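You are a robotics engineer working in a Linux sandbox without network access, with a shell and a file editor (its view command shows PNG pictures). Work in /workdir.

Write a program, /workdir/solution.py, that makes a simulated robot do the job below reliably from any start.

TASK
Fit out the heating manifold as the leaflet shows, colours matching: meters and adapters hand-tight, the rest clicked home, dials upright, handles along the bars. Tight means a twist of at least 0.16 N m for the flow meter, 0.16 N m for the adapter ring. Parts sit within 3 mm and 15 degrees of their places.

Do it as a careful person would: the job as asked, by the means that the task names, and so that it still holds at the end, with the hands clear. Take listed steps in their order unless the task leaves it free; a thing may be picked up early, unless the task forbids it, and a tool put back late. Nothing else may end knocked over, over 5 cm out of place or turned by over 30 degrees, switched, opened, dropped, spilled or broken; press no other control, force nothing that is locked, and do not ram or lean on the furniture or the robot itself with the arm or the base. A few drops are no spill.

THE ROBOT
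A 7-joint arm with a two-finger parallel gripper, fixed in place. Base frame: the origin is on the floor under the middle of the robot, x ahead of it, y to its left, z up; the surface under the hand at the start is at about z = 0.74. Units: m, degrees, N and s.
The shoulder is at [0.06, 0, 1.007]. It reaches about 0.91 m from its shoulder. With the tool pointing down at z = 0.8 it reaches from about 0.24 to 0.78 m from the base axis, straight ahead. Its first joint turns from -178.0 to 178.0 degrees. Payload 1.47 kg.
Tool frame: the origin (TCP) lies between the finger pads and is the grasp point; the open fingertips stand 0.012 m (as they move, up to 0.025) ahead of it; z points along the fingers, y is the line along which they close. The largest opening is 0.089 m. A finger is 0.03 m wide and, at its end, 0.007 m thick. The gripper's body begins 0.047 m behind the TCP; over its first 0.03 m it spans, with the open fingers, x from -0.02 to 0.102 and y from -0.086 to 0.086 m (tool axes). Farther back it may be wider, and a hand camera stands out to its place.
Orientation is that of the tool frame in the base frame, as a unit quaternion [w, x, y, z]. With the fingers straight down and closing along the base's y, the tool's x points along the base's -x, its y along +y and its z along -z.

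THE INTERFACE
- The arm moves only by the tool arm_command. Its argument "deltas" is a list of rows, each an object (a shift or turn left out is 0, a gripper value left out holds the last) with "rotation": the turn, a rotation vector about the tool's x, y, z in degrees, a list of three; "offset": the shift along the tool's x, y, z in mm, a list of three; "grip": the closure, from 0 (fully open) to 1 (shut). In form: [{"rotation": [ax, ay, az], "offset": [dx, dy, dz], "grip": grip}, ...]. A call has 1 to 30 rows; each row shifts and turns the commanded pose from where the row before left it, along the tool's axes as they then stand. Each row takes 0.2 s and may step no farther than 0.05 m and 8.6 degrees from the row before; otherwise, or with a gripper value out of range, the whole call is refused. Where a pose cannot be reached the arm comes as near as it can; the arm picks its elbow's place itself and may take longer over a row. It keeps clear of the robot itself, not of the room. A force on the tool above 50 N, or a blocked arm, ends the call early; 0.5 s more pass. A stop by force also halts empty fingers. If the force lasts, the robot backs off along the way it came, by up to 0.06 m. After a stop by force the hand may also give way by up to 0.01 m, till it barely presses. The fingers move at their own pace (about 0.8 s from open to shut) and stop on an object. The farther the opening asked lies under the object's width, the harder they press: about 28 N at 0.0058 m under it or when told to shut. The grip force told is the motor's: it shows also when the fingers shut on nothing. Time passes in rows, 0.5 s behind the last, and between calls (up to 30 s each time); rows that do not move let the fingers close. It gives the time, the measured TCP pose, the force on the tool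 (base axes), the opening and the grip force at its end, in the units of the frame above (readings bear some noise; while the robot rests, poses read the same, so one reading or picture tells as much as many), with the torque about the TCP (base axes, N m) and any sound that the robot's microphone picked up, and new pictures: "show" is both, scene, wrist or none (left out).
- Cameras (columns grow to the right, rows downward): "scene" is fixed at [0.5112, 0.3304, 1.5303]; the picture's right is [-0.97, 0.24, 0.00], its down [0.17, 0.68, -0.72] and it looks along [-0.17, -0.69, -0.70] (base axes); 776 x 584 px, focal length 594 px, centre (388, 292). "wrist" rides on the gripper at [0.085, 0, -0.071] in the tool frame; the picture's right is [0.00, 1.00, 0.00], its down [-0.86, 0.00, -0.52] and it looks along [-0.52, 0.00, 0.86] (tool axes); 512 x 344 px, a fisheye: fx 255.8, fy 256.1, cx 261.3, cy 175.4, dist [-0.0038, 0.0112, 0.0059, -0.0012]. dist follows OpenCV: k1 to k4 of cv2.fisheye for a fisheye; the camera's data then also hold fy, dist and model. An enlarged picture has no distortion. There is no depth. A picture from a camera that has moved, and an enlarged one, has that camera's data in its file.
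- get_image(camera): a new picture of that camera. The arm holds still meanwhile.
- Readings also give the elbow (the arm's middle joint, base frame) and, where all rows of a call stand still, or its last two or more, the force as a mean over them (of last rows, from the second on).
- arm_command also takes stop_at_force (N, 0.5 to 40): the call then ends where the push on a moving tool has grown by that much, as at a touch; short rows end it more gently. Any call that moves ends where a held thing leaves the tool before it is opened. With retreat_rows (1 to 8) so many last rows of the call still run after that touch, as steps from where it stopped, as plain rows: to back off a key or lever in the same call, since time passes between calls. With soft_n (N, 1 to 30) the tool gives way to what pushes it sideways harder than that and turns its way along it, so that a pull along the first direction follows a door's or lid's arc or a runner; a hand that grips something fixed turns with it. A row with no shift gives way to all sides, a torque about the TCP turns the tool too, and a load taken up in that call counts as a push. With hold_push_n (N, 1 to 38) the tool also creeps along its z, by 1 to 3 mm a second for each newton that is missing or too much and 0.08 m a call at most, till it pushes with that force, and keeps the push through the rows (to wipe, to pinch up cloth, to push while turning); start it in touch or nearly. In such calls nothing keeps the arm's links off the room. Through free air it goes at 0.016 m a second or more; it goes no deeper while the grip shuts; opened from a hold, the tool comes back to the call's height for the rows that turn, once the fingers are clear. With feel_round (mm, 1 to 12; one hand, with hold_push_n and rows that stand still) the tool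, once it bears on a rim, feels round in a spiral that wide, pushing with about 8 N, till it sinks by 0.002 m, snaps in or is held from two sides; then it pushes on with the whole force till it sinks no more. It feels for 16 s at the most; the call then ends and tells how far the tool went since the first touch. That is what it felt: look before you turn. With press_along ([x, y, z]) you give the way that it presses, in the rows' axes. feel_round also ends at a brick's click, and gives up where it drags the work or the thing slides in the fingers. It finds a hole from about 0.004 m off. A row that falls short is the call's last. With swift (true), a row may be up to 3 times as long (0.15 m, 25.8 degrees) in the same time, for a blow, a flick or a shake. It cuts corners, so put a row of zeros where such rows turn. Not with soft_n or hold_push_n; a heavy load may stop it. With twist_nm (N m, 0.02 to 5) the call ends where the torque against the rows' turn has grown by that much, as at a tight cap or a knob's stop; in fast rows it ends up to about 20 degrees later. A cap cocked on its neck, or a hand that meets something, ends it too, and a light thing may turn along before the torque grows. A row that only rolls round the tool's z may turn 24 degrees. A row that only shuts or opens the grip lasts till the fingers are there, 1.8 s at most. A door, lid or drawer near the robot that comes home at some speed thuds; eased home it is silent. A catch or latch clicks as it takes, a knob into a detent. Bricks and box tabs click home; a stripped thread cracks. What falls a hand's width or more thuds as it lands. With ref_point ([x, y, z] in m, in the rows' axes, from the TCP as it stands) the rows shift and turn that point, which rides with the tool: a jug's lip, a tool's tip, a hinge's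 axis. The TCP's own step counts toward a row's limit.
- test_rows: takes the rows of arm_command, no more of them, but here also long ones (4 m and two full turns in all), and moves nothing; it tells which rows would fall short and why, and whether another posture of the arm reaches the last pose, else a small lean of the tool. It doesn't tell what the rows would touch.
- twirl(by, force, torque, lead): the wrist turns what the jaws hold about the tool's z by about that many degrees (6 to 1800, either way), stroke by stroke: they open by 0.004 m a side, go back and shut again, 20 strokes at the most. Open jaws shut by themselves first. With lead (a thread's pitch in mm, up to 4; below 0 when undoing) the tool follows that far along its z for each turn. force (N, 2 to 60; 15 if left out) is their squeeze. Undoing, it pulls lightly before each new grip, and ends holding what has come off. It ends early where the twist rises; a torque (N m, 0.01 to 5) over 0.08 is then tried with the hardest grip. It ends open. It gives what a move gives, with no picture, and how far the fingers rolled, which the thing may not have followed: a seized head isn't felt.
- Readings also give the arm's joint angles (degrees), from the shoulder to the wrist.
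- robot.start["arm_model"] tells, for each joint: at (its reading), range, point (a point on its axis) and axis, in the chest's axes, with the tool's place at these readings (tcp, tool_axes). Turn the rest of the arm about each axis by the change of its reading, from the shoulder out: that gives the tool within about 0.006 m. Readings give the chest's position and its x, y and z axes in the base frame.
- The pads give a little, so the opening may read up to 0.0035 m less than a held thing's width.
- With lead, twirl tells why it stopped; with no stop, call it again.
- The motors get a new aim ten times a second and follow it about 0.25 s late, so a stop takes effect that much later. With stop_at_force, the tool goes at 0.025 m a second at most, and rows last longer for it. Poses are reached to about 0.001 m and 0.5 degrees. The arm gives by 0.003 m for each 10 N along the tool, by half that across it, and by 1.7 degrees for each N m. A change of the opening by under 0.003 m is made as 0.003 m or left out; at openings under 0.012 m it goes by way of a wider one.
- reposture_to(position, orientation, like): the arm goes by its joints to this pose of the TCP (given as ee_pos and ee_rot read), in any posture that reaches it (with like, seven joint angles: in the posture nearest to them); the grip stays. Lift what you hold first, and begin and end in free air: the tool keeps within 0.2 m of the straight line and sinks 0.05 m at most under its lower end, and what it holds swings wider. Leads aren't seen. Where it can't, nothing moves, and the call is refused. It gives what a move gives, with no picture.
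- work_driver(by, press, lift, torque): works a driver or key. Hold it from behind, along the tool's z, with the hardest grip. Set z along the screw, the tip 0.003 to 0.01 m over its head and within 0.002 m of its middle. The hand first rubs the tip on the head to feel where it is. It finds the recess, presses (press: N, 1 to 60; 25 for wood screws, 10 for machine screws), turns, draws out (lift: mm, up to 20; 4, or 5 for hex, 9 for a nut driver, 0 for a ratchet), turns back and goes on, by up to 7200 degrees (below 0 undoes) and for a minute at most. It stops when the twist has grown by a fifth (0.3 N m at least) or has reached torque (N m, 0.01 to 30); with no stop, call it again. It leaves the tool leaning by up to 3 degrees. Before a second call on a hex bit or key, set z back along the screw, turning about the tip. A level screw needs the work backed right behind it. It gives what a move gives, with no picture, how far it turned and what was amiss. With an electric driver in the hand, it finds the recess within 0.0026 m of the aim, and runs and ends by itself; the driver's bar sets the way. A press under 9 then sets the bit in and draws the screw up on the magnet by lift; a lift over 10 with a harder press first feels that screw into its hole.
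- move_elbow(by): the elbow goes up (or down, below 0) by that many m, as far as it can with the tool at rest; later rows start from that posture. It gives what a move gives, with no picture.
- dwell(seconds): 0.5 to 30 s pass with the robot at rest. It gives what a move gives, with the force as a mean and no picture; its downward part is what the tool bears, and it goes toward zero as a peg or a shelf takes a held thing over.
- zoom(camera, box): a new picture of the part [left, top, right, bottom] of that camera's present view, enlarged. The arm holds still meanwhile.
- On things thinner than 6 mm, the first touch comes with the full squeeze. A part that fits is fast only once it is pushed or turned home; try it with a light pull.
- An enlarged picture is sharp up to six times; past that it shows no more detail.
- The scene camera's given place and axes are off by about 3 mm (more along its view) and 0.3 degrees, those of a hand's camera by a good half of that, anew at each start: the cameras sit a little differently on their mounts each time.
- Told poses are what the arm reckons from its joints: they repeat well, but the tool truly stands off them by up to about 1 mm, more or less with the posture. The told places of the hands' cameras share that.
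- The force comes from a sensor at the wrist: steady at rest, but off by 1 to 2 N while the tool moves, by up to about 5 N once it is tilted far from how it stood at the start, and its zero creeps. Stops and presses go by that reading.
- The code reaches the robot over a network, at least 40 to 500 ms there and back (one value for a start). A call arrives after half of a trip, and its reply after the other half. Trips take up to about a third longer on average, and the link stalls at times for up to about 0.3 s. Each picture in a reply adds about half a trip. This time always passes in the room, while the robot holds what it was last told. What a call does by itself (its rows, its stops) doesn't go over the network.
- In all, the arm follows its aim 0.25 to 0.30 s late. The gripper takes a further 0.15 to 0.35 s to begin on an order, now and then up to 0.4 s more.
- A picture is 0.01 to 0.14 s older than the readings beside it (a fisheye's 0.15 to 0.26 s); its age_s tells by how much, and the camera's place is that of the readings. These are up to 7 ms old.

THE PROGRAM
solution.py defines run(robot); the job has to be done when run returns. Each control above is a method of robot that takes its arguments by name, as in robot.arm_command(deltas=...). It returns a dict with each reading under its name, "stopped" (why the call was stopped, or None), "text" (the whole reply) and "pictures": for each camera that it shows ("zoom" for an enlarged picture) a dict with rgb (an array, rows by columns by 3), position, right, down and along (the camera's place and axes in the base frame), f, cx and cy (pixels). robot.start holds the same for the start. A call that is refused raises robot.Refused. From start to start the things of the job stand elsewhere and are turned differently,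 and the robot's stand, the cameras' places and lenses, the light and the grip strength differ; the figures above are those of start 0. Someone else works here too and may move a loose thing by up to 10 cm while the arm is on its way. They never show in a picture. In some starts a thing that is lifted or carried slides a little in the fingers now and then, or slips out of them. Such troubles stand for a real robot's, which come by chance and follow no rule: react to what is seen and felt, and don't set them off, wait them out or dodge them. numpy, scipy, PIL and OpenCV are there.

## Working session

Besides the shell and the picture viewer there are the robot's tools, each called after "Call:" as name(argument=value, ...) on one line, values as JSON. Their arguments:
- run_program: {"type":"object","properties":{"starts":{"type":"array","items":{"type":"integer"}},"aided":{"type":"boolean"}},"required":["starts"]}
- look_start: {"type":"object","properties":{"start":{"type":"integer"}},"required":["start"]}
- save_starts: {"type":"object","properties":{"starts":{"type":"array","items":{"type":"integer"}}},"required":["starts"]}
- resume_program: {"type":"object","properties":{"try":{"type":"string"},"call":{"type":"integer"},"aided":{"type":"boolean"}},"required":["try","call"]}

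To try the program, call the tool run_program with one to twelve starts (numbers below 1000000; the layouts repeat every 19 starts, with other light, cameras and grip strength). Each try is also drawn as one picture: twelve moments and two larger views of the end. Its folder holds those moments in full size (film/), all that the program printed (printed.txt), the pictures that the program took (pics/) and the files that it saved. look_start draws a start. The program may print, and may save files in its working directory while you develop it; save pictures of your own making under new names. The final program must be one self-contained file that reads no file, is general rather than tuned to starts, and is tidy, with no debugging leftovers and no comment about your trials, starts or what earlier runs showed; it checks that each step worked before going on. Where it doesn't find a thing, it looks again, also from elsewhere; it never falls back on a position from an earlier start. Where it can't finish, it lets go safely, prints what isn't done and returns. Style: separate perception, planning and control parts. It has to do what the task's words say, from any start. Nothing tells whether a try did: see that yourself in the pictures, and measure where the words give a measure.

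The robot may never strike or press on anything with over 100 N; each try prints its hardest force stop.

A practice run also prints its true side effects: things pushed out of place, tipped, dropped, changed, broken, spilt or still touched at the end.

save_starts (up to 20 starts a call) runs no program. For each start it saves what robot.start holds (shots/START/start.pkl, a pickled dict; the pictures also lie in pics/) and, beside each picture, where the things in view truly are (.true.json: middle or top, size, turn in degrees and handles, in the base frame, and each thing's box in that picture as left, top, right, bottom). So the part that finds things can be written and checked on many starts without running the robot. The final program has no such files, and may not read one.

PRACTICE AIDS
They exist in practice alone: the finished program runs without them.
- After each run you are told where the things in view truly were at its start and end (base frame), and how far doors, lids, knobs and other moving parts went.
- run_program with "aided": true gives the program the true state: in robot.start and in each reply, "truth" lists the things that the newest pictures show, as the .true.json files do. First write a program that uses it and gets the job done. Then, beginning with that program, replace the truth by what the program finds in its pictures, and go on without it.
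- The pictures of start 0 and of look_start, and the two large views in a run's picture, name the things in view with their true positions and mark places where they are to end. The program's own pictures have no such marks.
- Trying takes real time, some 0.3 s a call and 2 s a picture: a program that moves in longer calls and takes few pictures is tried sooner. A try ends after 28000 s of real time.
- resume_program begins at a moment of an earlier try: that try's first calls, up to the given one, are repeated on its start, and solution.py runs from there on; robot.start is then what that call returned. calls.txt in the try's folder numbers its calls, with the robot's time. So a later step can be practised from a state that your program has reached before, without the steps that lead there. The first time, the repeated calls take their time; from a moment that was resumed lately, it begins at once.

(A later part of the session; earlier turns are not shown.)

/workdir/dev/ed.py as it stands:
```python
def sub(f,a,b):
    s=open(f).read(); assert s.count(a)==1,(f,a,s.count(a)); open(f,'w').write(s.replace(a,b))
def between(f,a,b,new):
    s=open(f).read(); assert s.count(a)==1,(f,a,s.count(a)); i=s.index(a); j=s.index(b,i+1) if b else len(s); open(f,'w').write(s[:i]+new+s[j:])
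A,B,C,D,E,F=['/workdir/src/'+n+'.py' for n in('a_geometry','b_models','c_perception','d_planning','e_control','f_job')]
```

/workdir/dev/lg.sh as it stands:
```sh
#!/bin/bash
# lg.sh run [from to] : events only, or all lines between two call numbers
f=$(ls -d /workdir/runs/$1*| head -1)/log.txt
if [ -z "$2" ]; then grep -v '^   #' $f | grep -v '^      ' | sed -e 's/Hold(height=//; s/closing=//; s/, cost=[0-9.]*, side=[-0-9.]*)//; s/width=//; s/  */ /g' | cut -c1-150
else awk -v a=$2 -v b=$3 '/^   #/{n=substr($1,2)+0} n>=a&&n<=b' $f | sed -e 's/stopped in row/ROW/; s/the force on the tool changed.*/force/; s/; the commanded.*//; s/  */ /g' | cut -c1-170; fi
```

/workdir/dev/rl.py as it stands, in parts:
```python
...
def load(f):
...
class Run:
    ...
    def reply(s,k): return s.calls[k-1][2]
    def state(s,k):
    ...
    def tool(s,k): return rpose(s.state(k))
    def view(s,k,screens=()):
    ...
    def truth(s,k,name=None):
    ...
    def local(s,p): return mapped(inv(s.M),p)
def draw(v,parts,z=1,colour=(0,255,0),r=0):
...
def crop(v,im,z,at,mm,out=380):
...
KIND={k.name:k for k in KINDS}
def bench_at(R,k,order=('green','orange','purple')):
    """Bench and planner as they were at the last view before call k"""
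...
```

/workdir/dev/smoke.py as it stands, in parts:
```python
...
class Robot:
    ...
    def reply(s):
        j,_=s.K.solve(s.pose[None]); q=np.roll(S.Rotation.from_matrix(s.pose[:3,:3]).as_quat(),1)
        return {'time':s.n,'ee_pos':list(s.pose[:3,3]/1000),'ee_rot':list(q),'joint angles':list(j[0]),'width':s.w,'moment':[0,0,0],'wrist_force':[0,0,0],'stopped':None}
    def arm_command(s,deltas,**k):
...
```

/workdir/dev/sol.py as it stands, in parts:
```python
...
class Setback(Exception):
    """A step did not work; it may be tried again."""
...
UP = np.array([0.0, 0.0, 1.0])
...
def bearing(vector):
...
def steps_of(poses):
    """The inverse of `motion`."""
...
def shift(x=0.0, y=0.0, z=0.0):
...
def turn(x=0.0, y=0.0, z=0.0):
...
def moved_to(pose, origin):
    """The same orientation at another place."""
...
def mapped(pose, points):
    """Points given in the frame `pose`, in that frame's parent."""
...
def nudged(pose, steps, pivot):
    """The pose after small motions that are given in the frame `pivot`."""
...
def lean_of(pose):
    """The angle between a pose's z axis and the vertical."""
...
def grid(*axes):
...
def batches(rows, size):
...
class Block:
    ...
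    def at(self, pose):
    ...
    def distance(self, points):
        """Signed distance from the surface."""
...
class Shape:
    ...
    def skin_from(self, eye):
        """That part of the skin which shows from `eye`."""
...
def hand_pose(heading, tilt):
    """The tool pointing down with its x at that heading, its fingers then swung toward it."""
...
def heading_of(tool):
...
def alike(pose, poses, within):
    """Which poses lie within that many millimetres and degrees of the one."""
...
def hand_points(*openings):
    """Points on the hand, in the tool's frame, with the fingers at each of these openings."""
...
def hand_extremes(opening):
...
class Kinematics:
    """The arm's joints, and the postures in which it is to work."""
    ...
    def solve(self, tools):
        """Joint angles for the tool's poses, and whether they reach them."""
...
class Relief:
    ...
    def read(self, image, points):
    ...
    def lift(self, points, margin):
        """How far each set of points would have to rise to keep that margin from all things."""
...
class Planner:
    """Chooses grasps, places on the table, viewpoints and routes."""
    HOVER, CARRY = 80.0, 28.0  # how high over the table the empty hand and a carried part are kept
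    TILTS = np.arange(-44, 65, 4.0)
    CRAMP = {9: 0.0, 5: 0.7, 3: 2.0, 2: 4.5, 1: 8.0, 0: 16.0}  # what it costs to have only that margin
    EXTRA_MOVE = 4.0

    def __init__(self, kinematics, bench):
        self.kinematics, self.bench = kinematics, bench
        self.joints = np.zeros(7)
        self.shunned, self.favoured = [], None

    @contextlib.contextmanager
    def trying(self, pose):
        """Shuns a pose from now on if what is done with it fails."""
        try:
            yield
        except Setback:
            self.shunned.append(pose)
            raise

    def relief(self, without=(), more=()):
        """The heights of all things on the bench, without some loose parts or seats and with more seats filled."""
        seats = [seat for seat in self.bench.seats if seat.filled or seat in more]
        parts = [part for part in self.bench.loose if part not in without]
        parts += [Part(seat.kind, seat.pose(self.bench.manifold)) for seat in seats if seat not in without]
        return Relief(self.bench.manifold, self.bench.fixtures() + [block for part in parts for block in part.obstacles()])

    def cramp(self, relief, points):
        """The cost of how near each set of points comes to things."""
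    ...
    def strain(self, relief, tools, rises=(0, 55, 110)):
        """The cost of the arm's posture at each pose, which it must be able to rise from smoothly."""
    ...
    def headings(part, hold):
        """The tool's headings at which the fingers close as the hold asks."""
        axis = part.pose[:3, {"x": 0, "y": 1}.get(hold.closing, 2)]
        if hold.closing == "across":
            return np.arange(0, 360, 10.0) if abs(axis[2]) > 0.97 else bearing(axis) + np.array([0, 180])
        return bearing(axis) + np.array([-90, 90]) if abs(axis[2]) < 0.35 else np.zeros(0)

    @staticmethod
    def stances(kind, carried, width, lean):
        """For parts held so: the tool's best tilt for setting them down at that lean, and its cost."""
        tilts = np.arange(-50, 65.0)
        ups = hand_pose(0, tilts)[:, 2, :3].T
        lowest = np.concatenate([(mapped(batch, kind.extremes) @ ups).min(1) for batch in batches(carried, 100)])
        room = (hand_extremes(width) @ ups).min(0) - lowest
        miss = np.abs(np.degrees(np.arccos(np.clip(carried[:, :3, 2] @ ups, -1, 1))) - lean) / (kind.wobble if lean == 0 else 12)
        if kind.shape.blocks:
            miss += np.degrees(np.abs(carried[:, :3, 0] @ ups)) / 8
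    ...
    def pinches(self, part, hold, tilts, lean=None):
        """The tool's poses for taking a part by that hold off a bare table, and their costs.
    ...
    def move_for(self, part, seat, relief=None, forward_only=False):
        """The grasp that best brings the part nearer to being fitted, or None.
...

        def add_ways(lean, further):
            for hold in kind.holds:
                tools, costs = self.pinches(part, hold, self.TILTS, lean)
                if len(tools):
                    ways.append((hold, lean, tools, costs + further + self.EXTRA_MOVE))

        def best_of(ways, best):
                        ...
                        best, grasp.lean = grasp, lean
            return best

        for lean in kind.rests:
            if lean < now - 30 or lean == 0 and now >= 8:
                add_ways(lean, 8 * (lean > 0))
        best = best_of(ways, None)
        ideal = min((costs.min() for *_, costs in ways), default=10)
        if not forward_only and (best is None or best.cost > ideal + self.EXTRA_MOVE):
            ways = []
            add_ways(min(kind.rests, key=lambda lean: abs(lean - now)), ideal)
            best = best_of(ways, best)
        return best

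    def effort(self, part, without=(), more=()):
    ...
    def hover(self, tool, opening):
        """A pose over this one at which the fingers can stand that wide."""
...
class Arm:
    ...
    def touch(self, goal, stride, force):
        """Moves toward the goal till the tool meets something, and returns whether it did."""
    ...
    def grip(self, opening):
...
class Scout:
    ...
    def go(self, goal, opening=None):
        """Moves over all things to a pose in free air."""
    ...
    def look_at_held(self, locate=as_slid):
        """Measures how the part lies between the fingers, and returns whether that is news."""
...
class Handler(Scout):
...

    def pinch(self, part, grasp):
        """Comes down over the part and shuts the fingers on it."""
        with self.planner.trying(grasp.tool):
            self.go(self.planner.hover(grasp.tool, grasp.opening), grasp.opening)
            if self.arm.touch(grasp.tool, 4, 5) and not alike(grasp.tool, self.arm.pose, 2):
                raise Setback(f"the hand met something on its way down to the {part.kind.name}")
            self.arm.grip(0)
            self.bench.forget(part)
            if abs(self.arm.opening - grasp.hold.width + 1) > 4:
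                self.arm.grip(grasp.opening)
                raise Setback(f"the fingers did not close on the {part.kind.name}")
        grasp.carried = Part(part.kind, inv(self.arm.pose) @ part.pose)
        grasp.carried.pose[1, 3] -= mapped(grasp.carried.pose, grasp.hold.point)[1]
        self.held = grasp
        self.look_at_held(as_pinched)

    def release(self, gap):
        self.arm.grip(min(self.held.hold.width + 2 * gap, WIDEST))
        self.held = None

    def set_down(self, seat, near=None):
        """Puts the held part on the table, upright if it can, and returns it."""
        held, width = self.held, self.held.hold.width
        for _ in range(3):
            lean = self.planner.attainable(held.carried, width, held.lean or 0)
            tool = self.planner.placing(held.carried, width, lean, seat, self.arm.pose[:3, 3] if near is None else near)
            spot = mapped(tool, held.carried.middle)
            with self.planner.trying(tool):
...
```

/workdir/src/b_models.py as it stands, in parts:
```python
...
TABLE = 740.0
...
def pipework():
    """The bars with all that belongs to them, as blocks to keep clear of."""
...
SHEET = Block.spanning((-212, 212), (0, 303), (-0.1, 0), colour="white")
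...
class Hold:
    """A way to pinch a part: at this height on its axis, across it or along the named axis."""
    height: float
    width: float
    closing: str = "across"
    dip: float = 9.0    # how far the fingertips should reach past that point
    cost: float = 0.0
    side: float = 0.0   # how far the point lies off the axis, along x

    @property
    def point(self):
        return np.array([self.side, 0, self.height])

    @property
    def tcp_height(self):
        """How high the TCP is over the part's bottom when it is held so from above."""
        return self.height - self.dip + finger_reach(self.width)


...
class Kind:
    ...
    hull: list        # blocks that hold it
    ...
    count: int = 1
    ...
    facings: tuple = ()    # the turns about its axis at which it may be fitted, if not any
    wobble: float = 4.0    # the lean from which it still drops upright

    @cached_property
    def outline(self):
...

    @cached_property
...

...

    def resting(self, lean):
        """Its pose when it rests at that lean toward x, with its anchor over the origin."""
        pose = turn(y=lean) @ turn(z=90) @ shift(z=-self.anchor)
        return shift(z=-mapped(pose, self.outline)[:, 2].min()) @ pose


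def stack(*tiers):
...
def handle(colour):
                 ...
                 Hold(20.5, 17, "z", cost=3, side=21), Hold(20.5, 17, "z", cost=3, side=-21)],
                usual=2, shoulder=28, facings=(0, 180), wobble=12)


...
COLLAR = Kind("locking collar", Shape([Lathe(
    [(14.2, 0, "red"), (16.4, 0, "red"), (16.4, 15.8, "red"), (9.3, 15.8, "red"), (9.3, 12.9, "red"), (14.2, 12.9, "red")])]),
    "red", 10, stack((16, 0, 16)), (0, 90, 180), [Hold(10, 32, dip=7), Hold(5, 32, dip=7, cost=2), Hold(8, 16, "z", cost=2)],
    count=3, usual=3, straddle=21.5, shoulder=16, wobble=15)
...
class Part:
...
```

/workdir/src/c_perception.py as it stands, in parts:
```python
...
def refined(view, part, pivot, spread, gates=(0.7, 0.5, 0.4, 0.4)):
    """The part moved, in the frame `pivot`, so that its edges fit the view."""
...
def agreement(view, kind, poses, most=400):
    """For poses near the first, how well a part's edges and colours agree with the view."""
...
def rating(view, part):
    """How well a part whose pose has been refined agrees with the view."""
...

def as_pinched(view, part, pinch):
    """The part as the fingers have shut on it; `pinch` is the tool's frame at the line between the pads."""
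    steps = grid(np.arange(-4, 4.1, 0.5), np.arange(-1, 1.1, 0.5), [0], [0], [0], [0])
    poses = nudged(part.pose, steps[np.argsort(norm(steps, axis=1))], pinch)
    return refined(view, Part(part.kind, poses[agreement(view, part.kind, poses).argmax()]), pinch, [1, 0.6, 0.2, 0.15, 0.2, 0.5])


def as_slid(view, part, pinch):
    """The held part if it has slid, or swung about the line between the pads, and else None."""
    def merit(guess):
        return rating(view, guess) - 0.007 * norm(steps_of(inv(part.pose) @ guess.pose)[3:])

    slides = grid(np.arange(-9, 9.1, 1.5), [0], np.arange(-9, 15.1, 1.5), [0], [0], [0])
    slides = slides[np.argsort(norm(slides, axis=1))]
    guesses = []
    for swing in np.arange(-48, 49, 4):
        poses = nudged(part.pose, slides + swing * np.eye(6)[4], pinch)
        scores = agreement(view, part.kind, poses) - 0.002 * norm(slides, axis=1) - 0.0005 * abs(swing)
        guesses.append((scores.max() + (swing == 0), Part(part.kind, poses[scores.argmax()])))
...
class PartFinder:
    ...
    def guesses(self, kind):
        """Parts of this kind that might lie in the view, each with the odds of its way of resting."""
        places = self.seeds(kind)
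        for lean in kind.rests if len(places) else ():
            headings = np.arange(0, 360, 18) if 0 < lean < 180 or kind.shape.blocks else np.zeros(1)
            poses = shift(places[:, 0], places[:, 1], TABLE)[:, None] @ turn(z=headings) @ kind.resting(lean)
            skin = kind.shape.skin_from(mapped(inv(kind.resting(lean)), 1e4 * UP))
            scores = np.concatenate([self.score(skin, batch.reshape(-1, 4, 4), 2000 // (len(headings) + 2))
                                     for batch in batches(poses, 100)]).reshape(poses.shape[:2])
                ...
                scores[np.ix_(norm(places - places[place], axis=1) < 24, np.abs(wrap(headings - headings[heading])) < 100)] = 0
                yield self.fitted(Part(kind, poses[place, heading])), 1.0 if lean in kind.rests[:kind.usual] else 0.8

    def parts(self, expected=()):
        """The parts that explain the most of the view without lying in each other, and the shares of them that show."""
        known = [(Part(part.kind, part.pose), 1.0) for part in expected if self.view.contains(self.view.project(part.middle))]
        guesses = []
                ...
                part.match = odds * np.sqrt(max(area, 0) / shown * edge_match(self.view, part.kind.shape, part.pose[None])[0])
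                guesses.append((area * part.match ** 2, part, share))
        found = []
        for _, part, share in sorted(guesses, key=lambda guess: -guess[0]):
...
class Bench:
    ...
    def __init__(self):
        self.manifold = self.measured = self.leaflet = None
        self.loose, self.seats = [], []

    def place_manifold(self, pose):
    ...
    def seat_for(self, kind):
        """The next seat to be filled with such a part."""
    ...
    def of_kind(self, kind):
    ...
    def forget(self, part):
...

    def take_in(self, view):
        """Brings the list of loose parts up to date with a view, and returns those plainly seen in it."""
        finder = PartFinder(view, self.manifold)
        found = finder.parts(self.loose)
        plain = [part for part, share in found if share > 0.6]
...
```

```bash
cd /workdir/dev; export OMP_NUM_THREADS=1; cat > t_nog.py <<'E'
# every place where no grasp was found in the logged runs
from rl import *
import re
out=[]
for d in sorted(glob.glob('/workdir/runs/01[89]_*')+glob.glob('/workdir/runs/02[1-9]_*')):
    if not os.path.exists(d+'/log.pkl'): continue
    n=os.path.basename(d); hits=re.findall(r'SETBACK there is no way to grasp the (.*) call (\d+)',open(d+'/log.txt').read())
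    if not hits: continue
    R=Run(n); seen=[]
    for name,k in hits:
        b,P=bench_at(R,int(k))
        for p in b.of_kind(KIND[name]):
            if any(norm(p.middle-q)<8 for q in seen): continue
            seen.append(p.middle); seat=b.seat_for(p.kind)
            g=P.move_for(p,seat)
            if g is None or g.cost>22:
                out.append((n,int(k),name,p.pose)); print(n,k,name,R.local(p.middle),'lean %.0f axis %.0f m%.2f'%(lean_of(p.pose),bearing((inv(R.M)@p.pose)[:3,2]),p.match),'reach %.0f'%norm((p.middle-P.kinematics.shoulder)[:2]),g and round(g.cost,1))
pickle.dump(out,open('nog.pkl','wb'))
E
time python3 t_nog.py
```

```text
019_start25 560 locking collar [184.7  -9.5  16. ] lean 90 axis 135 m0.74 reach 610 34.2
019_start25 560 locking collar [-572.2  266.    16. ] lean 90 axis -101 m0.60 reach 913 None
019_start27 1196 adapter ring [-4.  12.4 20. ] lean 180 axis -37 m0.32 reach 550 None
021_start39 1204 red thermometer [-388.6  294.7   18.8] lean 90 axis 60 m0.52 reach 901 None
021_start45 750 locking collar [45.9 74.1 26.4] lean 90 axis -42 m0.53 reach 611 None
021_start48 64 flow meter [254.5  30.8  12. ] lean 96 axis -106 m0.64 reach 683 23.4
021_start48 64 flow meter [180.1  79.4  12. ] lean 96 axis -99 m0.53 reach 687 None
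022_start57 914 blue handle [-267.8  299.4    9.3] lean 108 axis 130 m0.66 reach 872 None
real	0m29.242s
user	0m28.748s
sys	0m0.468s
```

```bash
cd /workdir/dev; export OMP_NUM_THREADS=1; python3 - <<'E'
from rl import *
R=Run('022_start57'); b,P=bench_at(R,920); K=P.kinematics
for off in (0,20,40):
  row=[]
  for tilt in (0,20,40,52,60,64,68,72,76):
    r=np.arange(600,1050,5.); tools=moved_to(hand_pose(np.full(len(r),off),tilt),np.stack([60+r,0*r,755+0*r],1))
    ok=K.solve(tools)[1]&K.solve(shift(z=110)@tools)[1]
    low=mapped(hand_pose(0,tilt),hand_extremes(33))[:,2].min()
    row.append('%d:%d(%.0f)'%(tilt,r[ok].max(),low))
  print(off,row)
print(mapped(inv(R.M),K.shoulder))
for n in ('022_start50','022_start51','022_start52','022_start53'):
    R=Run(n); print(mapped(inv(R.M),Kinematics(R.L['start']).shoulder))
E
```

```text
0 ['0:715(-24)', '20:800(-28)', '40:855(-28)', '52:865(-27)', '60:865(-25)', '64:865(-24)', '68:860(-23)', '72:855(-30)', '76:845(-37)']
20 ['0:715(-24)', '20:795(-28)', '40:845(-28)', '52:860(-27)', '60:860(-25)', '64:860(-24)', '68:860(-23)', '72:860(-30)', '76:860(-37)']
40 ['0:715(-24)', '20:780(-28)', '40:820(-28)', '52:835(-27)', '60:840(-25)', '64:840(-24)', '68:840(-23)', '72:840(-30)', '76:840(-37)']
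[ -73.2 -550.5  267.1]
[  70.9 -532.5  267. ]
[ -80.3 -532.6  266.8]
[ -29.5 -532.7  266.8]
[ -78.7 -534.1  267. ]
```

```bash
cd /workdir/dev; export OMP_NUM_THREADS=1; python3 - <<'E'
from ed import *
# tipped rests of the handle
sub(B,'''    wobble: float = 4.0    # the lean from which it still drops upright
''','''    wobble: float = 4.0    # the lean from which it still drops upright
    tipped: tuple = ()     # further leans at which it can lie, toward its x instead of its y
''')
sub(B,'''    def resting(self, lean):
        """Its pose when it rests at that lean toward x, with its anchor over the origin."""
        pose = turn(y=lean) @ turn(z=90) @ shift(z=-self.anchor)
        return shift(z=-mapped(pose, self.outline)[:, 2].min()) @ pose
''','''    def attitudes(self):
        """Its poses at rest, leaning toward x with its anchor over the origin, and their odds."""
        for rank, (lean, spin) in enumerate([(lean, 90) for lean in self.rests] + [(lean, 0) for lean in self.tipped]):
            pose = turn(y=lean) @ turn(z=spin) @ shift(z=-self.anchor)
            yield shift(z=-mapped(pose, self.outline)[:, 2].min()) @ pose, 1.0 if rank < self.usual else 0.8
''')
sub(B,"usual=2, shoulder=28, facings=(0, 180), wobble=12)","usual=2, shoulder=28, facings=(0, 180), wobble=12, tipped=(42, 90))")
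sub(C,'''        for lean in kind.rests if len(places) else ():
            headings = np.arange(0, 360, 18) if 0 < lean < 180 or kind.shape.blocks else np.zeros(1)
            poses = shift(places[:, 0], places[:, 1], TABLE)[:, None] @ turn(z=headings) @ kind.resting(lean)
            skin = kind.shape.skin_from(mapped(inv(kind.resting(lean)), 1e4 * UP))
''','''        for attitude, odds in kind.attitudes() if len(places) else ():
            headings = np.arange(0, 360, 18) if abs(attitude[2, 2]) < 0.97 or kind.shape.blocks else np.zeros(1)
            poses = shift(places[:, 0], places[:, 1], TABLE)[:, None] @ turn(z=headings) @ attitude
            skin = kind.shape.skin_from(mapped(inv(attitude), 1e4 * UP))
''')
sub(C,"poses[place, heading])), 1.0 if lean in kind.rests[:kind.usual] else 0.8","poses[place, heading])), odds")
# skewed pinches
sub(B,'''    side: float = 0.0   # how far the point lies off the axis, along x
''','''    side: float = 0.0   # how far the point lies off the axis, along x
    skew: float = 0.0   # how far the fingers are turned out of line, about the vertical
''')
sub(D,'''        axis = part.pose[:3, {"x": 0, "y": 1}.get(hold.closing, 2)]
        if hold.closing == "across":
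            return np.arange(0, 360, 10.0) if abs(axis[2]) > 0.97 else bearing(axis) + np.array([0, 180])
        return bearing(axis) + np.array([-90, 90]) if abs(axis[2]) < 0.35 else np.zeros(0)
''','''        axis = part.pose[:3, {"x": 0, "y": 1}.get(hold.closing, 2)]
        if hold.closing == "across":
            return np.arange(0, 360, 10.0) if abs(axis[2]) > 0.97 else bearing(axis) + hold.skew + np.array([0, 180])
        return bearing(axis) + hold.skew + np.array([-90, 90]) if abs(axis[2]) < 0.35 else np.zeros(0)

    def skewed_holds(self, part):
        """Makeshift holds for a part that the fingers cannot line up with."""
        for hold, skew in itertools.product(part.kind.holds, (-15, 15, -30, 30, -45)):
            headings = self.headings(part, hold)
            if len(headings) == 2:
                along, across, _ = mapped(turn(z=-headings[0] - skew) @ moved_to(part.pose, np.zeros(3)), part.kind.outline - hold.point).T
                width = 2 * np.ceil(np.abs(across[np.abs(along) < 18]).max())
                yield replace(hold, width=width, skew=skew, cost=hold.cost + abs(skew) / 15)
''')
sub(D,'''        def add_ways(lean, further):
            for hold in kind.holds:
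''','''        def add_ways(lean, further, holds=kind.holds):
            for hold in holds:
''')
sub(D,'''        if not forward_only and (best is None or best.cost > ideal + self.EXTRA_MOVE):
            ways = []
            add_ways(min(kind.rests, key=lambda lean: abs(lean - now)), ideal)
            best = best_of(ways, best)
        return best
''','''        for further, holds in () if forward_only else ((ideal, kind.holds), (ideal + self.MAKESHIFT, self.skewed_holds(part))):
            if best is None or best.cost > further + self.EXTRA_MOVE:
                ways = []
                add_ways(min(kind.rests, key=lambda lean: abs(lean - now)), further, holds)
                best = best_of(ways, best)
        return best
''')
sub(D,"    EXTRA_MOVE = 4.0\n","    EXTRA_MOVE, MAKESHIFT = 4.0, 14.0\n")
sub(F,'''            if abs(self.arm.opening - grasp.hold.width + 1) > 4:
''','''            if grasp.hold.skew and self.arm.opening > 7:
                grasp.hold = replace(grasp.hold, width=round(self.arm.opening))
            if abs(self.arm.opening - grasp.hold.width + 1) > 4:
''')
E
grep -n "resting(" ../src/*.py *.py | cut -c1-80; python3 -c "import build"; cat > t_nog2.py <<'E'
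from rl import *
import time
for n,k,name,pose in pickle.load(open('nog.pkl','rb')):
    R=Run(n); b,P=bench_at(R,k); p=min(b.of_kind(KIND[name]),key=lambda p:norm(p.pose-pose)); t=time.time()
    g=P.move_for(p,b.seat_for(p.kind))
    print(n,k,name,R.local(p.middle),g and (round(g.cost,1),g.hold,g.opening,g.lean,round(heading_of(inv(R.M)@g.tool)),round(np.degrees(np.arcsin(g.tool[2,0])))),'%.1fs'%(time.time()-t))
E
python3 t_nog2.py;  python3 t_ad.py 022_start50 -263,-136,12 1060 1130 "blue handle" | grep -v guess
```

```text
sol.py:388:    def resting(self, lean):
sol.py:1032:            poses = shift(places[:, 0], places[:, 1], TABLE)[:, None
sol.py:1033:            skin = kind.shape.skin_from(mapped(inv(kind.resting(lean
t_close.py:13:        q=Part(kind,turn(z=h)@kind.resting(lean)); q.pose=shift(*(
t_det.py:33:            c=np.array(tt['centre'])*1000; pp=Part(kind[0],shift(c[0
t_mc.py:11:        p=Part(kind,R.M@shift(seat.x+rng.normal()*35,rng.uniform(-20,
t_mem.py:14:    part=Part(kind,R.M@shift(-130,-115,0)@kind.resting(lean)); b.loo
t_x.py:5:    p=Part(kind,R.M@shift(-250,-170,0)@turn(z=40)@kind.resting(now)); o
019_start25 560 locking collar [184.7  -9.5  16. ] (np.float64(30.8), Hold(height=10, width=np.float64(38.0), closing='across', dip=7, cost=2.0, side=0.0, skew=30), np.float64(54.0), 90, -15, -36) 9.7s
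019_start25 560 locking collar [-572.2  266.    16. ] None 15.8s
019_start27 1196 adapter ring [-4.  12.4 20. ] None 11.8s
021_start39 1204 red thermometer [-388.6  294.7   18.8] None 13.3s
021_start45 750 locking collar [45.9 74.1 26.4] (np.float64(31.1), Hold(height=10, width=np.float64(38.0), closing='across', dip=7, cost=3.0, side=0.0, skew=-45), np.float64(54.0), 90, 93, -16) 10.0s
021_start48 64 flow meter [254.5  30.8  12. ] (np.float64(23.4), Hold(height=32.5, width=65, closing='z', dip=9.0, cost=1.5, side=0.0, skew=0.0), 71, 96, -16, 0) 1.4s
021_start48 64 flow meter [180.1  79.4  12. ] (np.float64(30.9), Hold(height=32.5, width=np.float64(68.0), closing='z', dip=9.0, cost=2.5, side=0.0, skew=15), np.float64(84.0), 96, 6, 0) 7.8s
022_start57 914 blue handle [-267.8  299.4    9.3] (np.float64(41.4), Hold(height=4, width=np.float64(72.0), closing='x', dip=9.0, cost=7.0, side=0.0, skew=-45), np.float64(88.0), 108, 85, 44) 4.5s
1064 d 318 [('blue handle', array([-269. , -136.4,   14. ]), 0, 'm0.63')]
1068 d 345 [('blue handle', array([-266.8, -134.8,   14. ]), 0, 'm0.53')]
1071 d 186 [('blue handle', array([-265.5, -134.2,   14. ]), 0, 'm0.59')]
1075 d 319 [('blue handle', array([-265.4, -133.8,   17.9]), 42, 'm0.51')]
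1079 d 324 [('blue handle', array([-265.5, -134.1,   17.9]), 42, 'm0.49')]
1082 d 196 [('blue handle', array([-265.1, -134.3,   14. ]), 0, 'm0.57')]
```

```bash
cd /workdir/dev; export OMP_NUM_THREADS=1; cat t_mc.py; cat > t_why.py <<'E'
from rl import *
n,k,name,pose=pickle.load(open('nog.pkl','rb'))[int(sys.argv[1])]
R=Run(n); b,P=bench_at(R,k); p=min(b.of_kind(KIND[name]),key=lambda p:norm(p.pose-pose)); relief=P.relief([p])
print([s.filled for s in b.seats],[(t['name'],R.local(np.array(t['centre'])*1000),t['tilt']) for j in range(k-30,k) if j in R.files for t in R.truth(j,name)][-3:])
for hold in p.kind.holds:
    tools,costs=P.pinches(p,hold,P.TILTS,180)
    if not len(tools): continue
    pts=hand_points(hold.width,hold.width+6); lift=np.concatenate([relief.lift(mapped(t,pts),0) for t in batches(tools,100)])
    for i in np.argsort(lift)[:6]:
        w=mapped(tools[i],pts); j=np.argmax(TABLE+relief.read(relief.widened[0],w)-w[:,2])
        print(hold.closing,'lift %.1f'%lift[i],'head %.0f tilt %.0f'%(heading_of(inv(R.M)@tools[i]),np.degrees(np.arcsin(tools[i][2,:3]@[1,0,0]))),'cost %.1f'%costs[i],pts[j],R.local(w[j]),P.strain(relief,tools[i:i+1]))
E
python3 t_why.py 2
```

```text
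# parts between the bars: can they be grasped?
from rl import *
import multiprocessing as mp
def one(a):
    name,seed=a; rng=np.random.default_rng(seed)
    R=Run('019_start%d'%[18,20,22,23,26,28][seed%6]); b,P=bench_at(R,100); b.loose=[]
    kind=KIND[name]; seats=[s for s in b.seats if s.kind is kind]; seat=seats[rng.integers(len(seats))]
    for s in b.seats: s.filled=s.done=b.seats.index(s)<b.seats.index(seat)
    while True:
        lean=kind.rests[rng.integers(len(kind.rests))]
        p=Part(kind,R.M@shift(seat.x+rng.normal()*35,rng.uniform(-20,30),10.5)@turn(z=rng.uniform(0,360))@kind.resting(lean))
        pts=mapped(p.pose,kind.outline)
        if min(k.distance(pts).min() for k in b.pipework())>0 and R.local(p.middle)[0]>-190: break
    b.loose=[p]; g=P.move_for(p,seat)
    under=Relief(R.M,b.pipework()).lift(pts,0)>0
    return name,lean,R.local(p.middle).round(),round(wrap(bearing(p.pose[:3,2])-bearing(R.M[:3,0]))),under,g and (round(g.cost,1),g.lean,g.hold.closing)
if __name__=='__main__':
    cv2.setNumThreads(1)
    jobs=[(n,s) for n in ['flow meter','locking collar','adapter ring','green actuator','air vent','red thermometer','red handle'] for s in range(16)]
    with mp.Pool(2) as Q: out=Q.map(one,jobs)
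    for n in dict.fromkeys(j[0] for j in jobs):
        o=[r for r in out if r[0]==n]
        print(n,'ok',sum(r[5] is not None for r in o),'/',len(o),'under',sum(r[4] for r in o),'ok&under',sum(r[4] and r[5] is not None for r in o))
        print('   no:',' '.join('[l%d %d,%d h%d%s]'%(r[1],r[2][0],r[2][1],r[3],' U'*int(r[4])) for r in o if r[5] is None))
[True, True, True, True, True, True, True, True, False, True, True, False, True, True, True, True, True] [('adapter ring', array([-62.2, -45.1,  61.8]), 0), ('adapter ring', array([-4.3, 12. , 20.8]), 180), ('adapter ring', array([ -0.2, -45. ,  61.8]), 0)]
across lift 15.1 head 90 tilt 4 cost 1.1 [ 39. -53. -89.] [-57.1  37.6 133.7] [0.1]
across lift 16.8 head 90 tilt 4 cost 0.4 [ 39. -53. -89.] [-57.1  37.7 132. ] [0.1]
across lift 19.2 head 90 tilt 0 cost 1.1 [ 39. -53. -89.] [-57.1  45.3 131.7] [0.1]
across lift 19.2 head 90 tilt 0 cost 2.1 [ 39.    5.9 -89. ] [  1.8  40.4 131.7] [0.1]
across lift 20.4 head -90 tilt -4 cost 1.1 [-49.   -9.5 -85. ] [  5.4  48.  130.4] [inf]
across lift 20.9 head 90 tilt 0 cost 1.5 [ 39.    5.9 -89. ] [  1.8  40.4 130. ] [0.1]
```

```bash
cd /workdir/dev; export OMP_NUM_THREADS=1; cat > t_flip.py <<'E'
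from rl import *
rows=[]; ims=[]
for d in sorted(glob.glob('/workdir/runs/01[89]_*')+glob.glob('/workdir/runs/02[1-9]_*')):
    if not os.path.exists(d+'/log.pkl'): continue
    n=os.path.basename(d); R=Run(n)
    for e in R.L['events']:
        if e[0]=='inhand' and e[7]=='first' and e[2]=='locking collar' and abs(e[4][2,2])>0.9:
            p=Part(COLLAR,e[4]); t=[t for t in R.truth(e[1],e[2]) if norm(np.array(t['centre'])*1000-p.middle)<8]
            if not t: continue
            wrong=abs(t[0]['tilt']-lean_of(p.pose))>90
            if not wrong and lean_of(p.pose)<90 and len(rows)%3 and np.random.rand()<0.6: continue
            v=R.view(e[1]); f=Part(COLLAR,p.pose@shift(z=15.8)@turn(x=180))
            a,b=[rating(v,as_pinched(v,q,e[5])) for q in (p,f)]
            rows.append((n,e[1],round(lean_of(p.pose)),t[0]['tilt'],a,b))
            if wrong or lean_of(p.pose)>90:
                print(rows[-1][:4],'%.2f %.2f'%(a,b)); ims.append(crop(v,draw(v,[p],2),2,p.middle,60,200))
r=np.array([x[4]-x[5] for x in rows if x[2]<90 and x[3]<90]); print(len(r),np.sort(r)[:8].round(2).tolist(),np.median(r))
ims=ims[:12]
while len(ims)%6: ims.append(0*ims[0])
cv2.imwrite('/workdir/view/m.png',np.vstack([np.hstack(ims[i:i+6]) for i in range(0,len(ims),6)]))
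E
python3 t_flip.py
```

```text
('019_start25', 314, 0, 180) 1.16 1.30
('019_start25', 330, 0, 180) 1.14 1.30
('019_start25', 365, 0, 180) 1.13 1.26
('019_start25', 394, 0, 180) 1.14 1.28
('019_start25', 426, 0, 180) 1.12 1.26
('019_start25', 454, 0, 180) 1.12 1.30
('019_start36', 353, 0, 180) 1.18 1.31
('019_start36', 388, 0, 180) 1.10 1.34
('019_start36', 423, 0, 180) 1.14 1.31
('019_start36', 446, 0, 180) 0.20 0.22
('019_start36', 474, 0, 180) 1.14 1.31
('019_start36', 572, 180, 180) 1.29 1.11
('019_start36', 590, 180, 180) 1.32 1.13
('019_start36', 608, 180, 180) 1.30 1.12
('019_start36', 626, 180, 180) 1.30 1.15
('019_start36', 644, 180, 180) 1.26 1.13
('019_start36', 662, 180, 180) 1.29 1.19
('019_start36', 684, 180, 180) 1.26 1.16
('019_start36', 702, 180, 180) 1.29 1.14
('019_start36', 720, 180, 180) 1.28 1.17
('019_start36', 738, 180, 180) 1.30 1.15
('019_start36', 756, 180, 180) 1.27 1.15
('019_start36', 774, 180, 180) 1.28 1.13
('019_start36', 796, 180, 180) 1.30 1.14
('019_start36', 814, 180, 180) 1.30 1.13
('019_start36', 832, 180, 180) 1.26 1.13
('019_start36', 850, 180, 180) 1.27 1.12
('019_start36', 868, 180, 180) 1.28 1.17
('019_start36', 886, 180, 180) 1.27 1.13
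('019_start36', 908, 0, 180) 1.14 1.27
('019_start36', 947, 0, 180) 1.11 1.30
('019_start36', 982, 0, 180) 1.16 1.30
('019_start36', 1018, 0, 180) 1.12 1.27
('019_start36', 1053, 0, 180) 1.11 1.28
('019_start36', 1088, 0, 180) 1.16 1.29
('019_start36', 1123, 0, 180) 1.16 1.31
('019_start36', 1158, 0, 180) 1.11 1.29
('019_start36', 1193, 0, 180) 1.15 1.30
('019_start36', 1232, 0, 180) 1.13 1.31
('019_start36', 1267, 0, 180) 1.12 1.29
('021_start39', 423, 180, 180) 1.30 1.23
('021_start41', 419, 180, 180) 1.39 1.27
('021_start41', 434, 180, 180) 1.39 1.31
('021_start42', 551, 180, 180) 0.21 0.20
('021_start43', 459, 180, 180) 1.34 1.33
111 [0.17, 0.23, 0.25, 0.27, 0.32, 0.37, 0.38, 0.39] 0.4873730884048153
```

View /workdir/view/m.png

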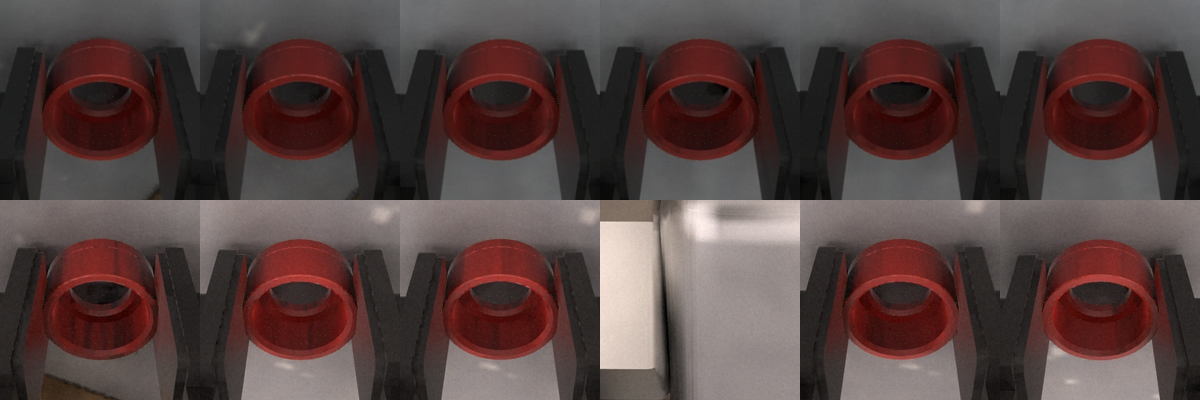

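```bash
cd /workdir/dev; export OMP_NUM_THREADS=1; python3 - <<'E'
from ed import *
between(C,'def as_pinched(view, part, pinch):','def as_slid(','''def as_pinched(view, part, pinch):
    """The part as the fingers have shut on it; `pinch` is the tool's frame at the line between the pads.

    A collar may turn out to lie the other way round."""
    def best_near(pose):
        poses = nudged(pose, steps[np.argsort(norm(steps, axis=1))], pinch)
        return refined(view, Part(part.kind, poses[agreement(view, part.kind, poses).argmax()]), pinch, [1, 0.6, 0.2, 0.15, 0.2, 0.5])

    steps = grid(np.arange(-4, 4.1, 0.5), np.arange(-1, 1.1, 0.5), [0], [0], [0], [0])
    seen = best_near(part.pose)
    if part.kind is COLLAR:
        over = best_near(part.pose @ shift(z=COLLAR.height) @ turn(x=180))
        if rating(view, over) > rating(view, seen) + 0.07:
            return over
    return seen


''')
sub(C,'''    def parts(self, expected=()):
        """The parts that explain the most of the view without lying in each other, and the shares of them that show."""
''','''    def parts(self, expected=(), doubted=()):
        """The parts that explain the most of the view without lying in each other, and the shares of them that show."""
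''')
sub(C,'''                guesses.append((area * part.match ** 2, part, share))
''','''                doubts = sum(other.kind is part.kind and norm(other.middle - part.middle) < 15
                             and other.pose[:3, 2] @ part.pose[:3, 2] > 0.95 for other in doubted)
                guesses.append((area * part.match ** 2 * 0.6 ** doubts, part, share))
''')
sub(C,"        self.loose, self.seats = [], []\n","        self.loose, self.doubted, self.seats = [], [], []\n")
sub(C,"finder.parts(self.loose)","finder.parts(self.loose, self.doubted)")
sub(C,'''    def take_in(self, view):''','''    @contextlib.contextmanager
    def testing(self, part):
        """Doubts from now on that the part lies so if what is done with it fails."""
        try:
            yield
        except Setback:
            self.doubted.append(part)
            raise

    def take_in(self, view):''')
between(F,'    def pinch(self, part, grasp):','    def release(self, gap):','''    def pinch(self, part, grasp):
        """Comes down over the part and shuts the fingers on it."""
        with self.planner.trying(grasp.tool):
            self.go(self.planner.hover(grasp.tool, grasp.opening), grasp.opening)
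            with self.bench.testing(part):
                if self.arm.touch(grasp.tool, 4, 5) and not alike(grasp.tool, self.arm.pose, 2):
                    raise Setback(f"the hand met something on its way down to the {part.kind.name}")
                self.arm.grip(0)
                self.bench.forget(part)
                if not self.holds_as_planned(part, grasp):
                    self.arm.grip(grasp.opening)
                    self.held = None
                    raise Setback(f"the {part.kind.name} does not lie between the fingers as expected")

    def holds_as_planned(self, part, grasp):
        """Checks by their opening and by sight what the fingers have shut on."""
        if grasp.hold.skew and self.arm.opening > 7:
            grasp.hold = replace(grasp.hold, width=round(self.arm.opening))
        if abs(self.arm.opening - grasp.hold.width + 1) > 4:
            return False
        grasp.carried = Part(part.kind, inv(self.arm.pose) @ part.pose)
        grasp.carried.pose[1, 3] -= mapped(grasp.carried.pose, grasp.hold.point)[1]
        self.held = grasp
        self.look_at_held(as_pinched)
        return (self.arm.pose @ grasp.carried.pose)[:3, 2] @ part.pose[:3, 2] > 0

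''')
E
python3 -c "import build"; cat > t_flip2.py <<'E'
from rl import *
for d in sorted(glob.glob('/workdir/runs/01[89]_*')+glob.glob('/workdir/runs/02[1-9]_*')):
    if not os.path.exists(d+'/log.pkl'): continue
    n=os.path.basename(d); R=Run(n); out=[]
    for e in R.L['events']:
        if e[0]=='inhand' and e[7]=='first' and e[2]=='locking collar' and abs(e[4][2,2])<0.9:
            p=Part(COLLAR,e[4]); v=R.view(e[1]); f=p.pose@shift(z=16)@turn(x=180)
            a,b=[rating(v,refined(v,Part(COLLAR,q),e[5],[1,0.6,.2,.15,.2,.5])) for q in (p.pose,f)]
            out.append('#%d %.2f/%.2f'%(e[1],a,b))
    if out: print(n,*out[:8])
E
python3 t_flip2.py; ./lg.sh 022_start53 | grep -B6 -A1 "SETBACK the hand met" | cut -c1-150 | head -30;  for s in 55:322 56:793 50:601 59:408; do ./lg.sh 022_start${s%:*} | grep -B4 "SETBACK.*call ${s#*:}" | cut -c1-150; done
```

```text
018_start11 #343 1.31/0.77
019_start25 #595 1.03/0.95 #621 1.38/0.81
021_start39 #441 1.26/0.72
021_start41 #453 1.34/1.10
021_start42 #570 1.36/0.88
021_start43 #477 1.54/1.02
 refit [-0.4 0. 0. ]
 FEEL at 66.4
 inserted -0.6 over rest TRUE-est [-0.7 -0.9 0.6] tilt 0 yaw -88.0(est -91)
 push 10 clicked 17 N
SEAT red handle on the flow bar at -165 mm call 819 t 1652.1
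 sight red handle [-80.7 155.3 9.4] lean 108 m0.70 moved 0.3 TRUE-est [-0.3 -0.4 -0.4] tilt 108 yaw -5.0(est -6)
SETBACK the hand met something on its way down to the red handle call 829
SEAT red handle on the flow bar at -165 mm call 835 t 1684.7
 sight red handle [-80.7 155.1 9.4] lean 108 m0.70 moved 0.4 TRUE-est [-0.3 -0.2 -0.4] tilt 108 yaw -5.0(est -5)
SETBACK the hand met something on its way down to the red handle call 843
SEAT red handle on the flow bar at -165 mm call 849 t 1715.3
 inserted 0.2 over rest TRUE-est [-0. -0.8 -0.2] tilt 0 yaw 134.0(est 95)
 push 10 clicked 25 N
SEAT locking collar on the flow bar at 62 mm call 313 t 691.1
 sight locking collar [ 217.4 -210.3 8. ] lean 0 m0.74 moved 0.3 TRUE-est [0.4 0. 0. ] tilt 0 yaw -22.0(est 90)
SETBACK the fingers did not close on the locking collar call 322
 inserted -0.2 over rest TRUE-est [-0.3 -0.6 0.2] tilt 1 yaw -87.0(est -90)
 push 10 clicked 17 N
SEAT red handle on the flow bar at -165 mm call 783 t 1652.5
 sight red handle [-380.3 202. 9.4] lean 108 m0.71 moved 1.4 TRUE-est [ 0.9 0.5 -0.4] tilt 108 yaw 61.0(est 61)
SETBACK the fingers did not close on the red handle call 793
 inserted -0.4 over rest TRUE-est [ 0.7 -0.5 0.4] tilt 0 yaw -167.0(est -19)
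 tighten True turned 1076 Mz 0.24000000000000002
SEAT green actuator on the return bar at -62 mm call 592 t 1265.8
 sight green actuator [-422.5 -190.7 25.1] lean 0 m0.66 moved 0.4 TRUE-est [1.4 1.2 0. ] tilt 0 yaw 56.0(est 90)
SETBACK the fingers did not close on the green actuator call 601
 took 10, 32, 'across', dip=7 tilt 0 lean None cost -1.5 open 48 call 398
 inhand m1.00 lean 0 TRUE-est [ 0.7 -0.5 0.7] tilt 0 yaw -161.0(est 135) call 402
 refit [-0.1 0.3 -0.1]
 FEEL at 135.2
SETBACK the locking collar does not go onto its seat call 408
```

```bash
cd /workdir/dev; export OMP_NUM_THREADS=1; ./lg.sh 022_start53 826 831 | cut -c1-190; ./lg.sh 022_start55 316 324| cut -c1-170;  ./lg.sh 022_start56 788 795| cut -c1-170; ./lg.sh 022_start50 596 602| cut -c1-170; ./lg.sh 022_start59 403 410| cut -c1-220; python3 - <<'E'
from rl import *
for n,ks,name in (('022_start55',(316,326),'locking collar'),('022_start56',(786,798),'red handle'),('022_start50',(594,606),'green actuator')):
    R=Run(n); print(n,[(k,[R.local(np.array(t['centre'])*1000).round() for t in R.truth(k,name) if t['centre'][2]<0.8]) for k in range(*ks) if R.truth(k,name)])
R=Run('022_start53')
for k in (829,843): print(steps_of(inv(R.M)@R.tool(k)),heading_of(inv(R.M)@R.tool(k)),np.degrees(np.arcsin(R.tool(k)[2,0])))
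b,P=bench_at(R,829); print(steps_of(inv(R.M)@b.leaflet))
for k in (829,843):
  pts=mapped(R.tool(k),hand_points(round(R.state(k)['width']*1000)))
  for nm,bl in (('sheet',[SHEET.at(b.leaflet)]),('pipes',b.pipework()),('fitted',[q.at(p.pose) for p in b.fitted for q in p.kind.hull]),('loose',[q.at(p.pose) for p in b.loose for q in p.kind.hull])):
    d=np.min([q.distance(pts) for q in bl],0); print(k,nm,'%.1f'%d.min(),mapped(inv(R.tool(k)),pts[d.argmin()]))
  print(R.reply(k)['wrist_force'],R.reply(k)['moment'])
E
```

```text
 #826 t1667 n=2 [-65. 153.6 134.7] F [-1.8 1.4 -0.9] Mz -0.22 w88.8 j7 -114 
 #827 t1668 n=2 g=68 [-65. 153.7 134.9] F [-1.8 1.6 -0.7] Mz -0.21 w68.0 j7 -114 
 #828 t1669 n=3 [-64.5 154.2 106.6] F [-1.5 1.8 -0.7] Mz -0.18 w68.0 j7 -116 
 #829 t1674 stop_=5 n=20 [-59.3 162.1 50.4] F [-2.2 1.8 -1.2] Mz -0.25 w68.0 j7 -119 ROW 20: the arm was blocked (forearm on something outside)
SETBACK the hand met something on its way down to the red handle call 829
 #830 t1676 stop_=12 n=8 [-59.8 161.6 79.8] F [-1.8 1.3 -1. ] Mz -0.21 w68.0 j7 -118 
 #831 t1678 n=4 [-59.9 162. 135.9] F [-2.3 1.5 -0.8] Mz -0.28 w68.0 j7 -114 
 #316 t701 n=2 [ 217.5 -209.8 110.6] F [-0.6 0.6 -0.2] Mz 0.0 w88.8 j7 1 
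 #317 zoom
 sight locking collar [ 217.4 -210.3 8. ] lean 0 m0.74 moved 0.3 TRUE-est [0.4 0. 0. ] tilt 0 yaw -22.0(est 90)
 #318 t705 n=2 g=48 [ 217.2 -209.7 109.7] F [-0.5 0.5 0. ] Mz 0.01 w48.1 j7 1 
 #319 t706 n=2 [ 217.9 -208.5 110.9] F [-0.6 0.4 -0.1] Mz 0.0 w48.1 j7 2 
 #320 t711 stop_=5 n=21 [ 218.1 -208.7 30.3] F [-0.5 0.4 -0.1] Mz 0.01 w48.1 j7 0 
 #321 t712 n=1 g=0 [ 218.1 -208.6 30.4] F [-0.6 0.4 -0.2] Mz 0.01 w0.0 j7 0 
 #322 t714 n=1 g=48 [ 218.1 -208.6 30.4] F [-0.6 0.4 -0.2] Mz 0.01 w48.3 j7 0 
SETBACK the fingers did not close on the locking collar call 322
 #323 t716 stop_=12 n=8 [ 217.5 -208.7 60.5] F [-0.8 0.6 -0.4] Mz 0.01 w48.3 j7 1 
 #324 t718 n=7 [ 218. -209.1 162.2] F [-0.6 0.4 -0.2] Mz 0.01 w48.3 j7 1 
 #788 zoom
 sight red handle [-380.3 202. 9.4] lean 108 m0.71 moved 1.4 TRUE-est [ 0.9 0.5 -0.4] tilt 108 yaw 61.0(est 61)
 #789 t1673 n=2 g=44 [-374.2 199. 108.4] F [ 0.4 -1. -0.1] Mz 0.11 w44.0 j7 -82 
 #790 t1674 n=2 [-374.2 199.1 108.4] F [ 0.5 -0.8 -0.4] Mz 0.11 w44.0 j7 -82 
 #791 t1679 stop_=5 n=20 [-375.3 199.4 29.2] F [ 0.7 -0.8 -0.2] Mz 0.13 w44.0 j7 -87 
 #792 t1681 n=1 g=0 [-375.2 199.6 29.5] F [ 0.7 -1.1 0.9] Mz 0.12 w31.2 j7 -87 
 #793 t1683 n=1 g=44 [-375.2 199.4 29.3] F [ 1. -0.9 0.6] Mz 0.13 w44.0 j7 -87 
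SETBACK the fingers did not close on the red handle call 793
 #794 t1685 stop_=12 n=8 [-375.7 199.8 60. ] F [ 0.6 -0.8 -0.3] Mz 0.13 w44.0 j7 -85 
 #795 t1688 n=8 [-375.9 199.6 187.7] F [ 0.7 -0.7 -0.2] Mz 0.13 w44.0 j7 -73 
 #596 zoom
 sight green actuator [-422.5 -190.7 25.1] lean 0 m0.66 moved 0.4 TRUE-est [1.4 1.2 0. ] tilt 0 yaw 56.0(est 90)
 #597 t1277 n=2 g=58 [-423. -190.5 119.5] F [-0.5 0.7 0.3] Mz -0.01 w58.0 j7 -34 
 #598 t1278 n=2 [-423. -190.5 119.5] F [-0.8 0.8 0.3] Mz -0.01 w58.0 j7 -34 
 #599 t1283 stop_=5 n=20 [-421.8 -190.2 39.6] F [-1. 0.5 0.1] Mz 0.0 w58.0 j7 -34 
 #600 t1285 n=1 g=0 [-422.2 -190.5 39.6] F [-0.8 0.8 0.3] Mz -0.01 w0.0 j7 -34 
 #601 t1286 n=1 g=58 [-422.2 -190.5 39.6] F [-0.8 0.7 0.3] Mz -0.01 w57.7 j7 -34 
SETBACK the fingers did not close on the green actuator call 601
 #602 t1289 stop_=12 n=8 [-422.1 -190.5 69.6] F [-0.3 0.7 0.1] Mz -0.01 w57.7 j7 -34 
 #403 zoom
 refit [-0.1 0.3 -0.1]
 #404 t852 n=3 [ 61.8 45.4 207.8] F [-0.1 -0.2 0. ] Mz 0.0 w32.3 j7 -97 
 #405 t854 stop_=5 n=7 [ 62.9 45.1 182.1] F [-0.1 -0.1 0.2] Mz 0.0 w32.3 j7 -98 
 #406 t857 stop_=3 n=25 [ 62.6 45.2 163. ] F [-0.5 0.2 0.5] Mz 0.0 w32.3 j7 -98 ROW 11: force
 FEEL at 135.2
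 #407 t863 hold_=8 feel_=3 n=5 [ 61.8 43.5 162.5] F [-2.2 1.3 7.2] Mz 0.0 w32.3 j7 -98 ROW 5: it sank and bears again, or is held from two sides
 #408 t864 hold_=1 soft_=3 n=5 [ 61.7 43.7 162.3] F [0.3 0.1 1. ] Mz 0.0 w32.3 j7 -98 
SETBACK the locking collar does not go onto its seat call 408
 #409 t867 stop_=12 n=8 [ 61.9 43.1 191.4] F [ 0. 0.1 -0.2] Mz 0.0 w32.3 j7 -97 
 #410 t868 n=2 [ 61.7 43.2 194.1] F [ 0.1 0.1 -0.1] Mz -0.01 w32.3 j7 -97 
022_start55 [(316, [array([ 218., -210.,    8.])]), (317, [array([ 218., -210.,    8.])]), (318, [array([ 218., -210.,    8.])]), (319, [array([ 218., -210.,    8.])]), (320, [array([ 198., -258.,    8.])]), (321, [array([ 198., -258.,    8.])]), (322, [array([ 198., -258.,    8.])]), (323, [array([ 198., -258.,    8.])]), (324, [array([ 198., -258.,    8.])]), (325, [array([ 198., -258.,    8.])])]
022_start56 [(786, [array([-379.,  202.,    9.])]), (787, [array([-379.,  202.,    9.])]), (788, [array([-379.,  202.,    9.])]), (789, [array([-379.,  202.,    9.])]), (790, [array([-379.,  202.,    9.])]), (791, [array([-379.,  202.,    9.])]), (792, [array([-379.,  202.,    9.])]), (793, [array([-379.,  202.,    9.])]), (794, [array([-379.,  202.,    9.])]), (795, [array([-379.,  202.,    9.])]), (796, [array([-379.,  202.,    9.])]), (797, [array([-379.,  202.,    9.])])]
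022_start50 [(594, [array([-421., -190.,   25.])]), (595, [array([-421., -190.,   25.])]), (596, [array([-421., -190.,   25.])]), (597, [array([-421., -190.,   25.])]), (598, [array([-421., -190.,   25.])]), (599, [array([-379., -151.,   25.])]), (600, [array([-379., -151.,   25.])]), (601, [array([-379., -151.,   25.])]), (602, [array([-379., -151.,   25.])]), (603, [array([-379., -151.,   25.])]), (604, [array([-379., -151.,   25.])]), (605, [array([-379., -151.,   25.])])]
[ -59.3  162.1   50.4   -4.6 -124.6   -5.2] 174.7604824946863 55.27838258169262
[ -60.3  160.1   50.3   -4.6 -124.4   -4.8] 174.90459874062978 55.49474079932561
[ 12.8 230.2   0.   60.    1.9   3.3]
829 sheet 31.8 [ -6.5  81.5 -54.1]
829 pipes 13.7 [ -6.5 -81.5 -54.5]
829 fitted 27.1 [  6.5 -77.4 -58.5]
829 loose 14.9 [-15. -34.  19.]
[-2.2, 1.8, -1.2] [0.01, -0.18, -0.25]
843 sheet 32.8 [ -6.5  81.5 -54.1]
843 pipes 11.9 [ -6.5 -81.5 -54.5]
843 fitted 26.0 [  6.5 -77.4 -58.5]
843 loose 14.7 [-15. -34.  19.]
[-1.8, 1.5, -0.8] [0.0, -0.15, -0.21]
```

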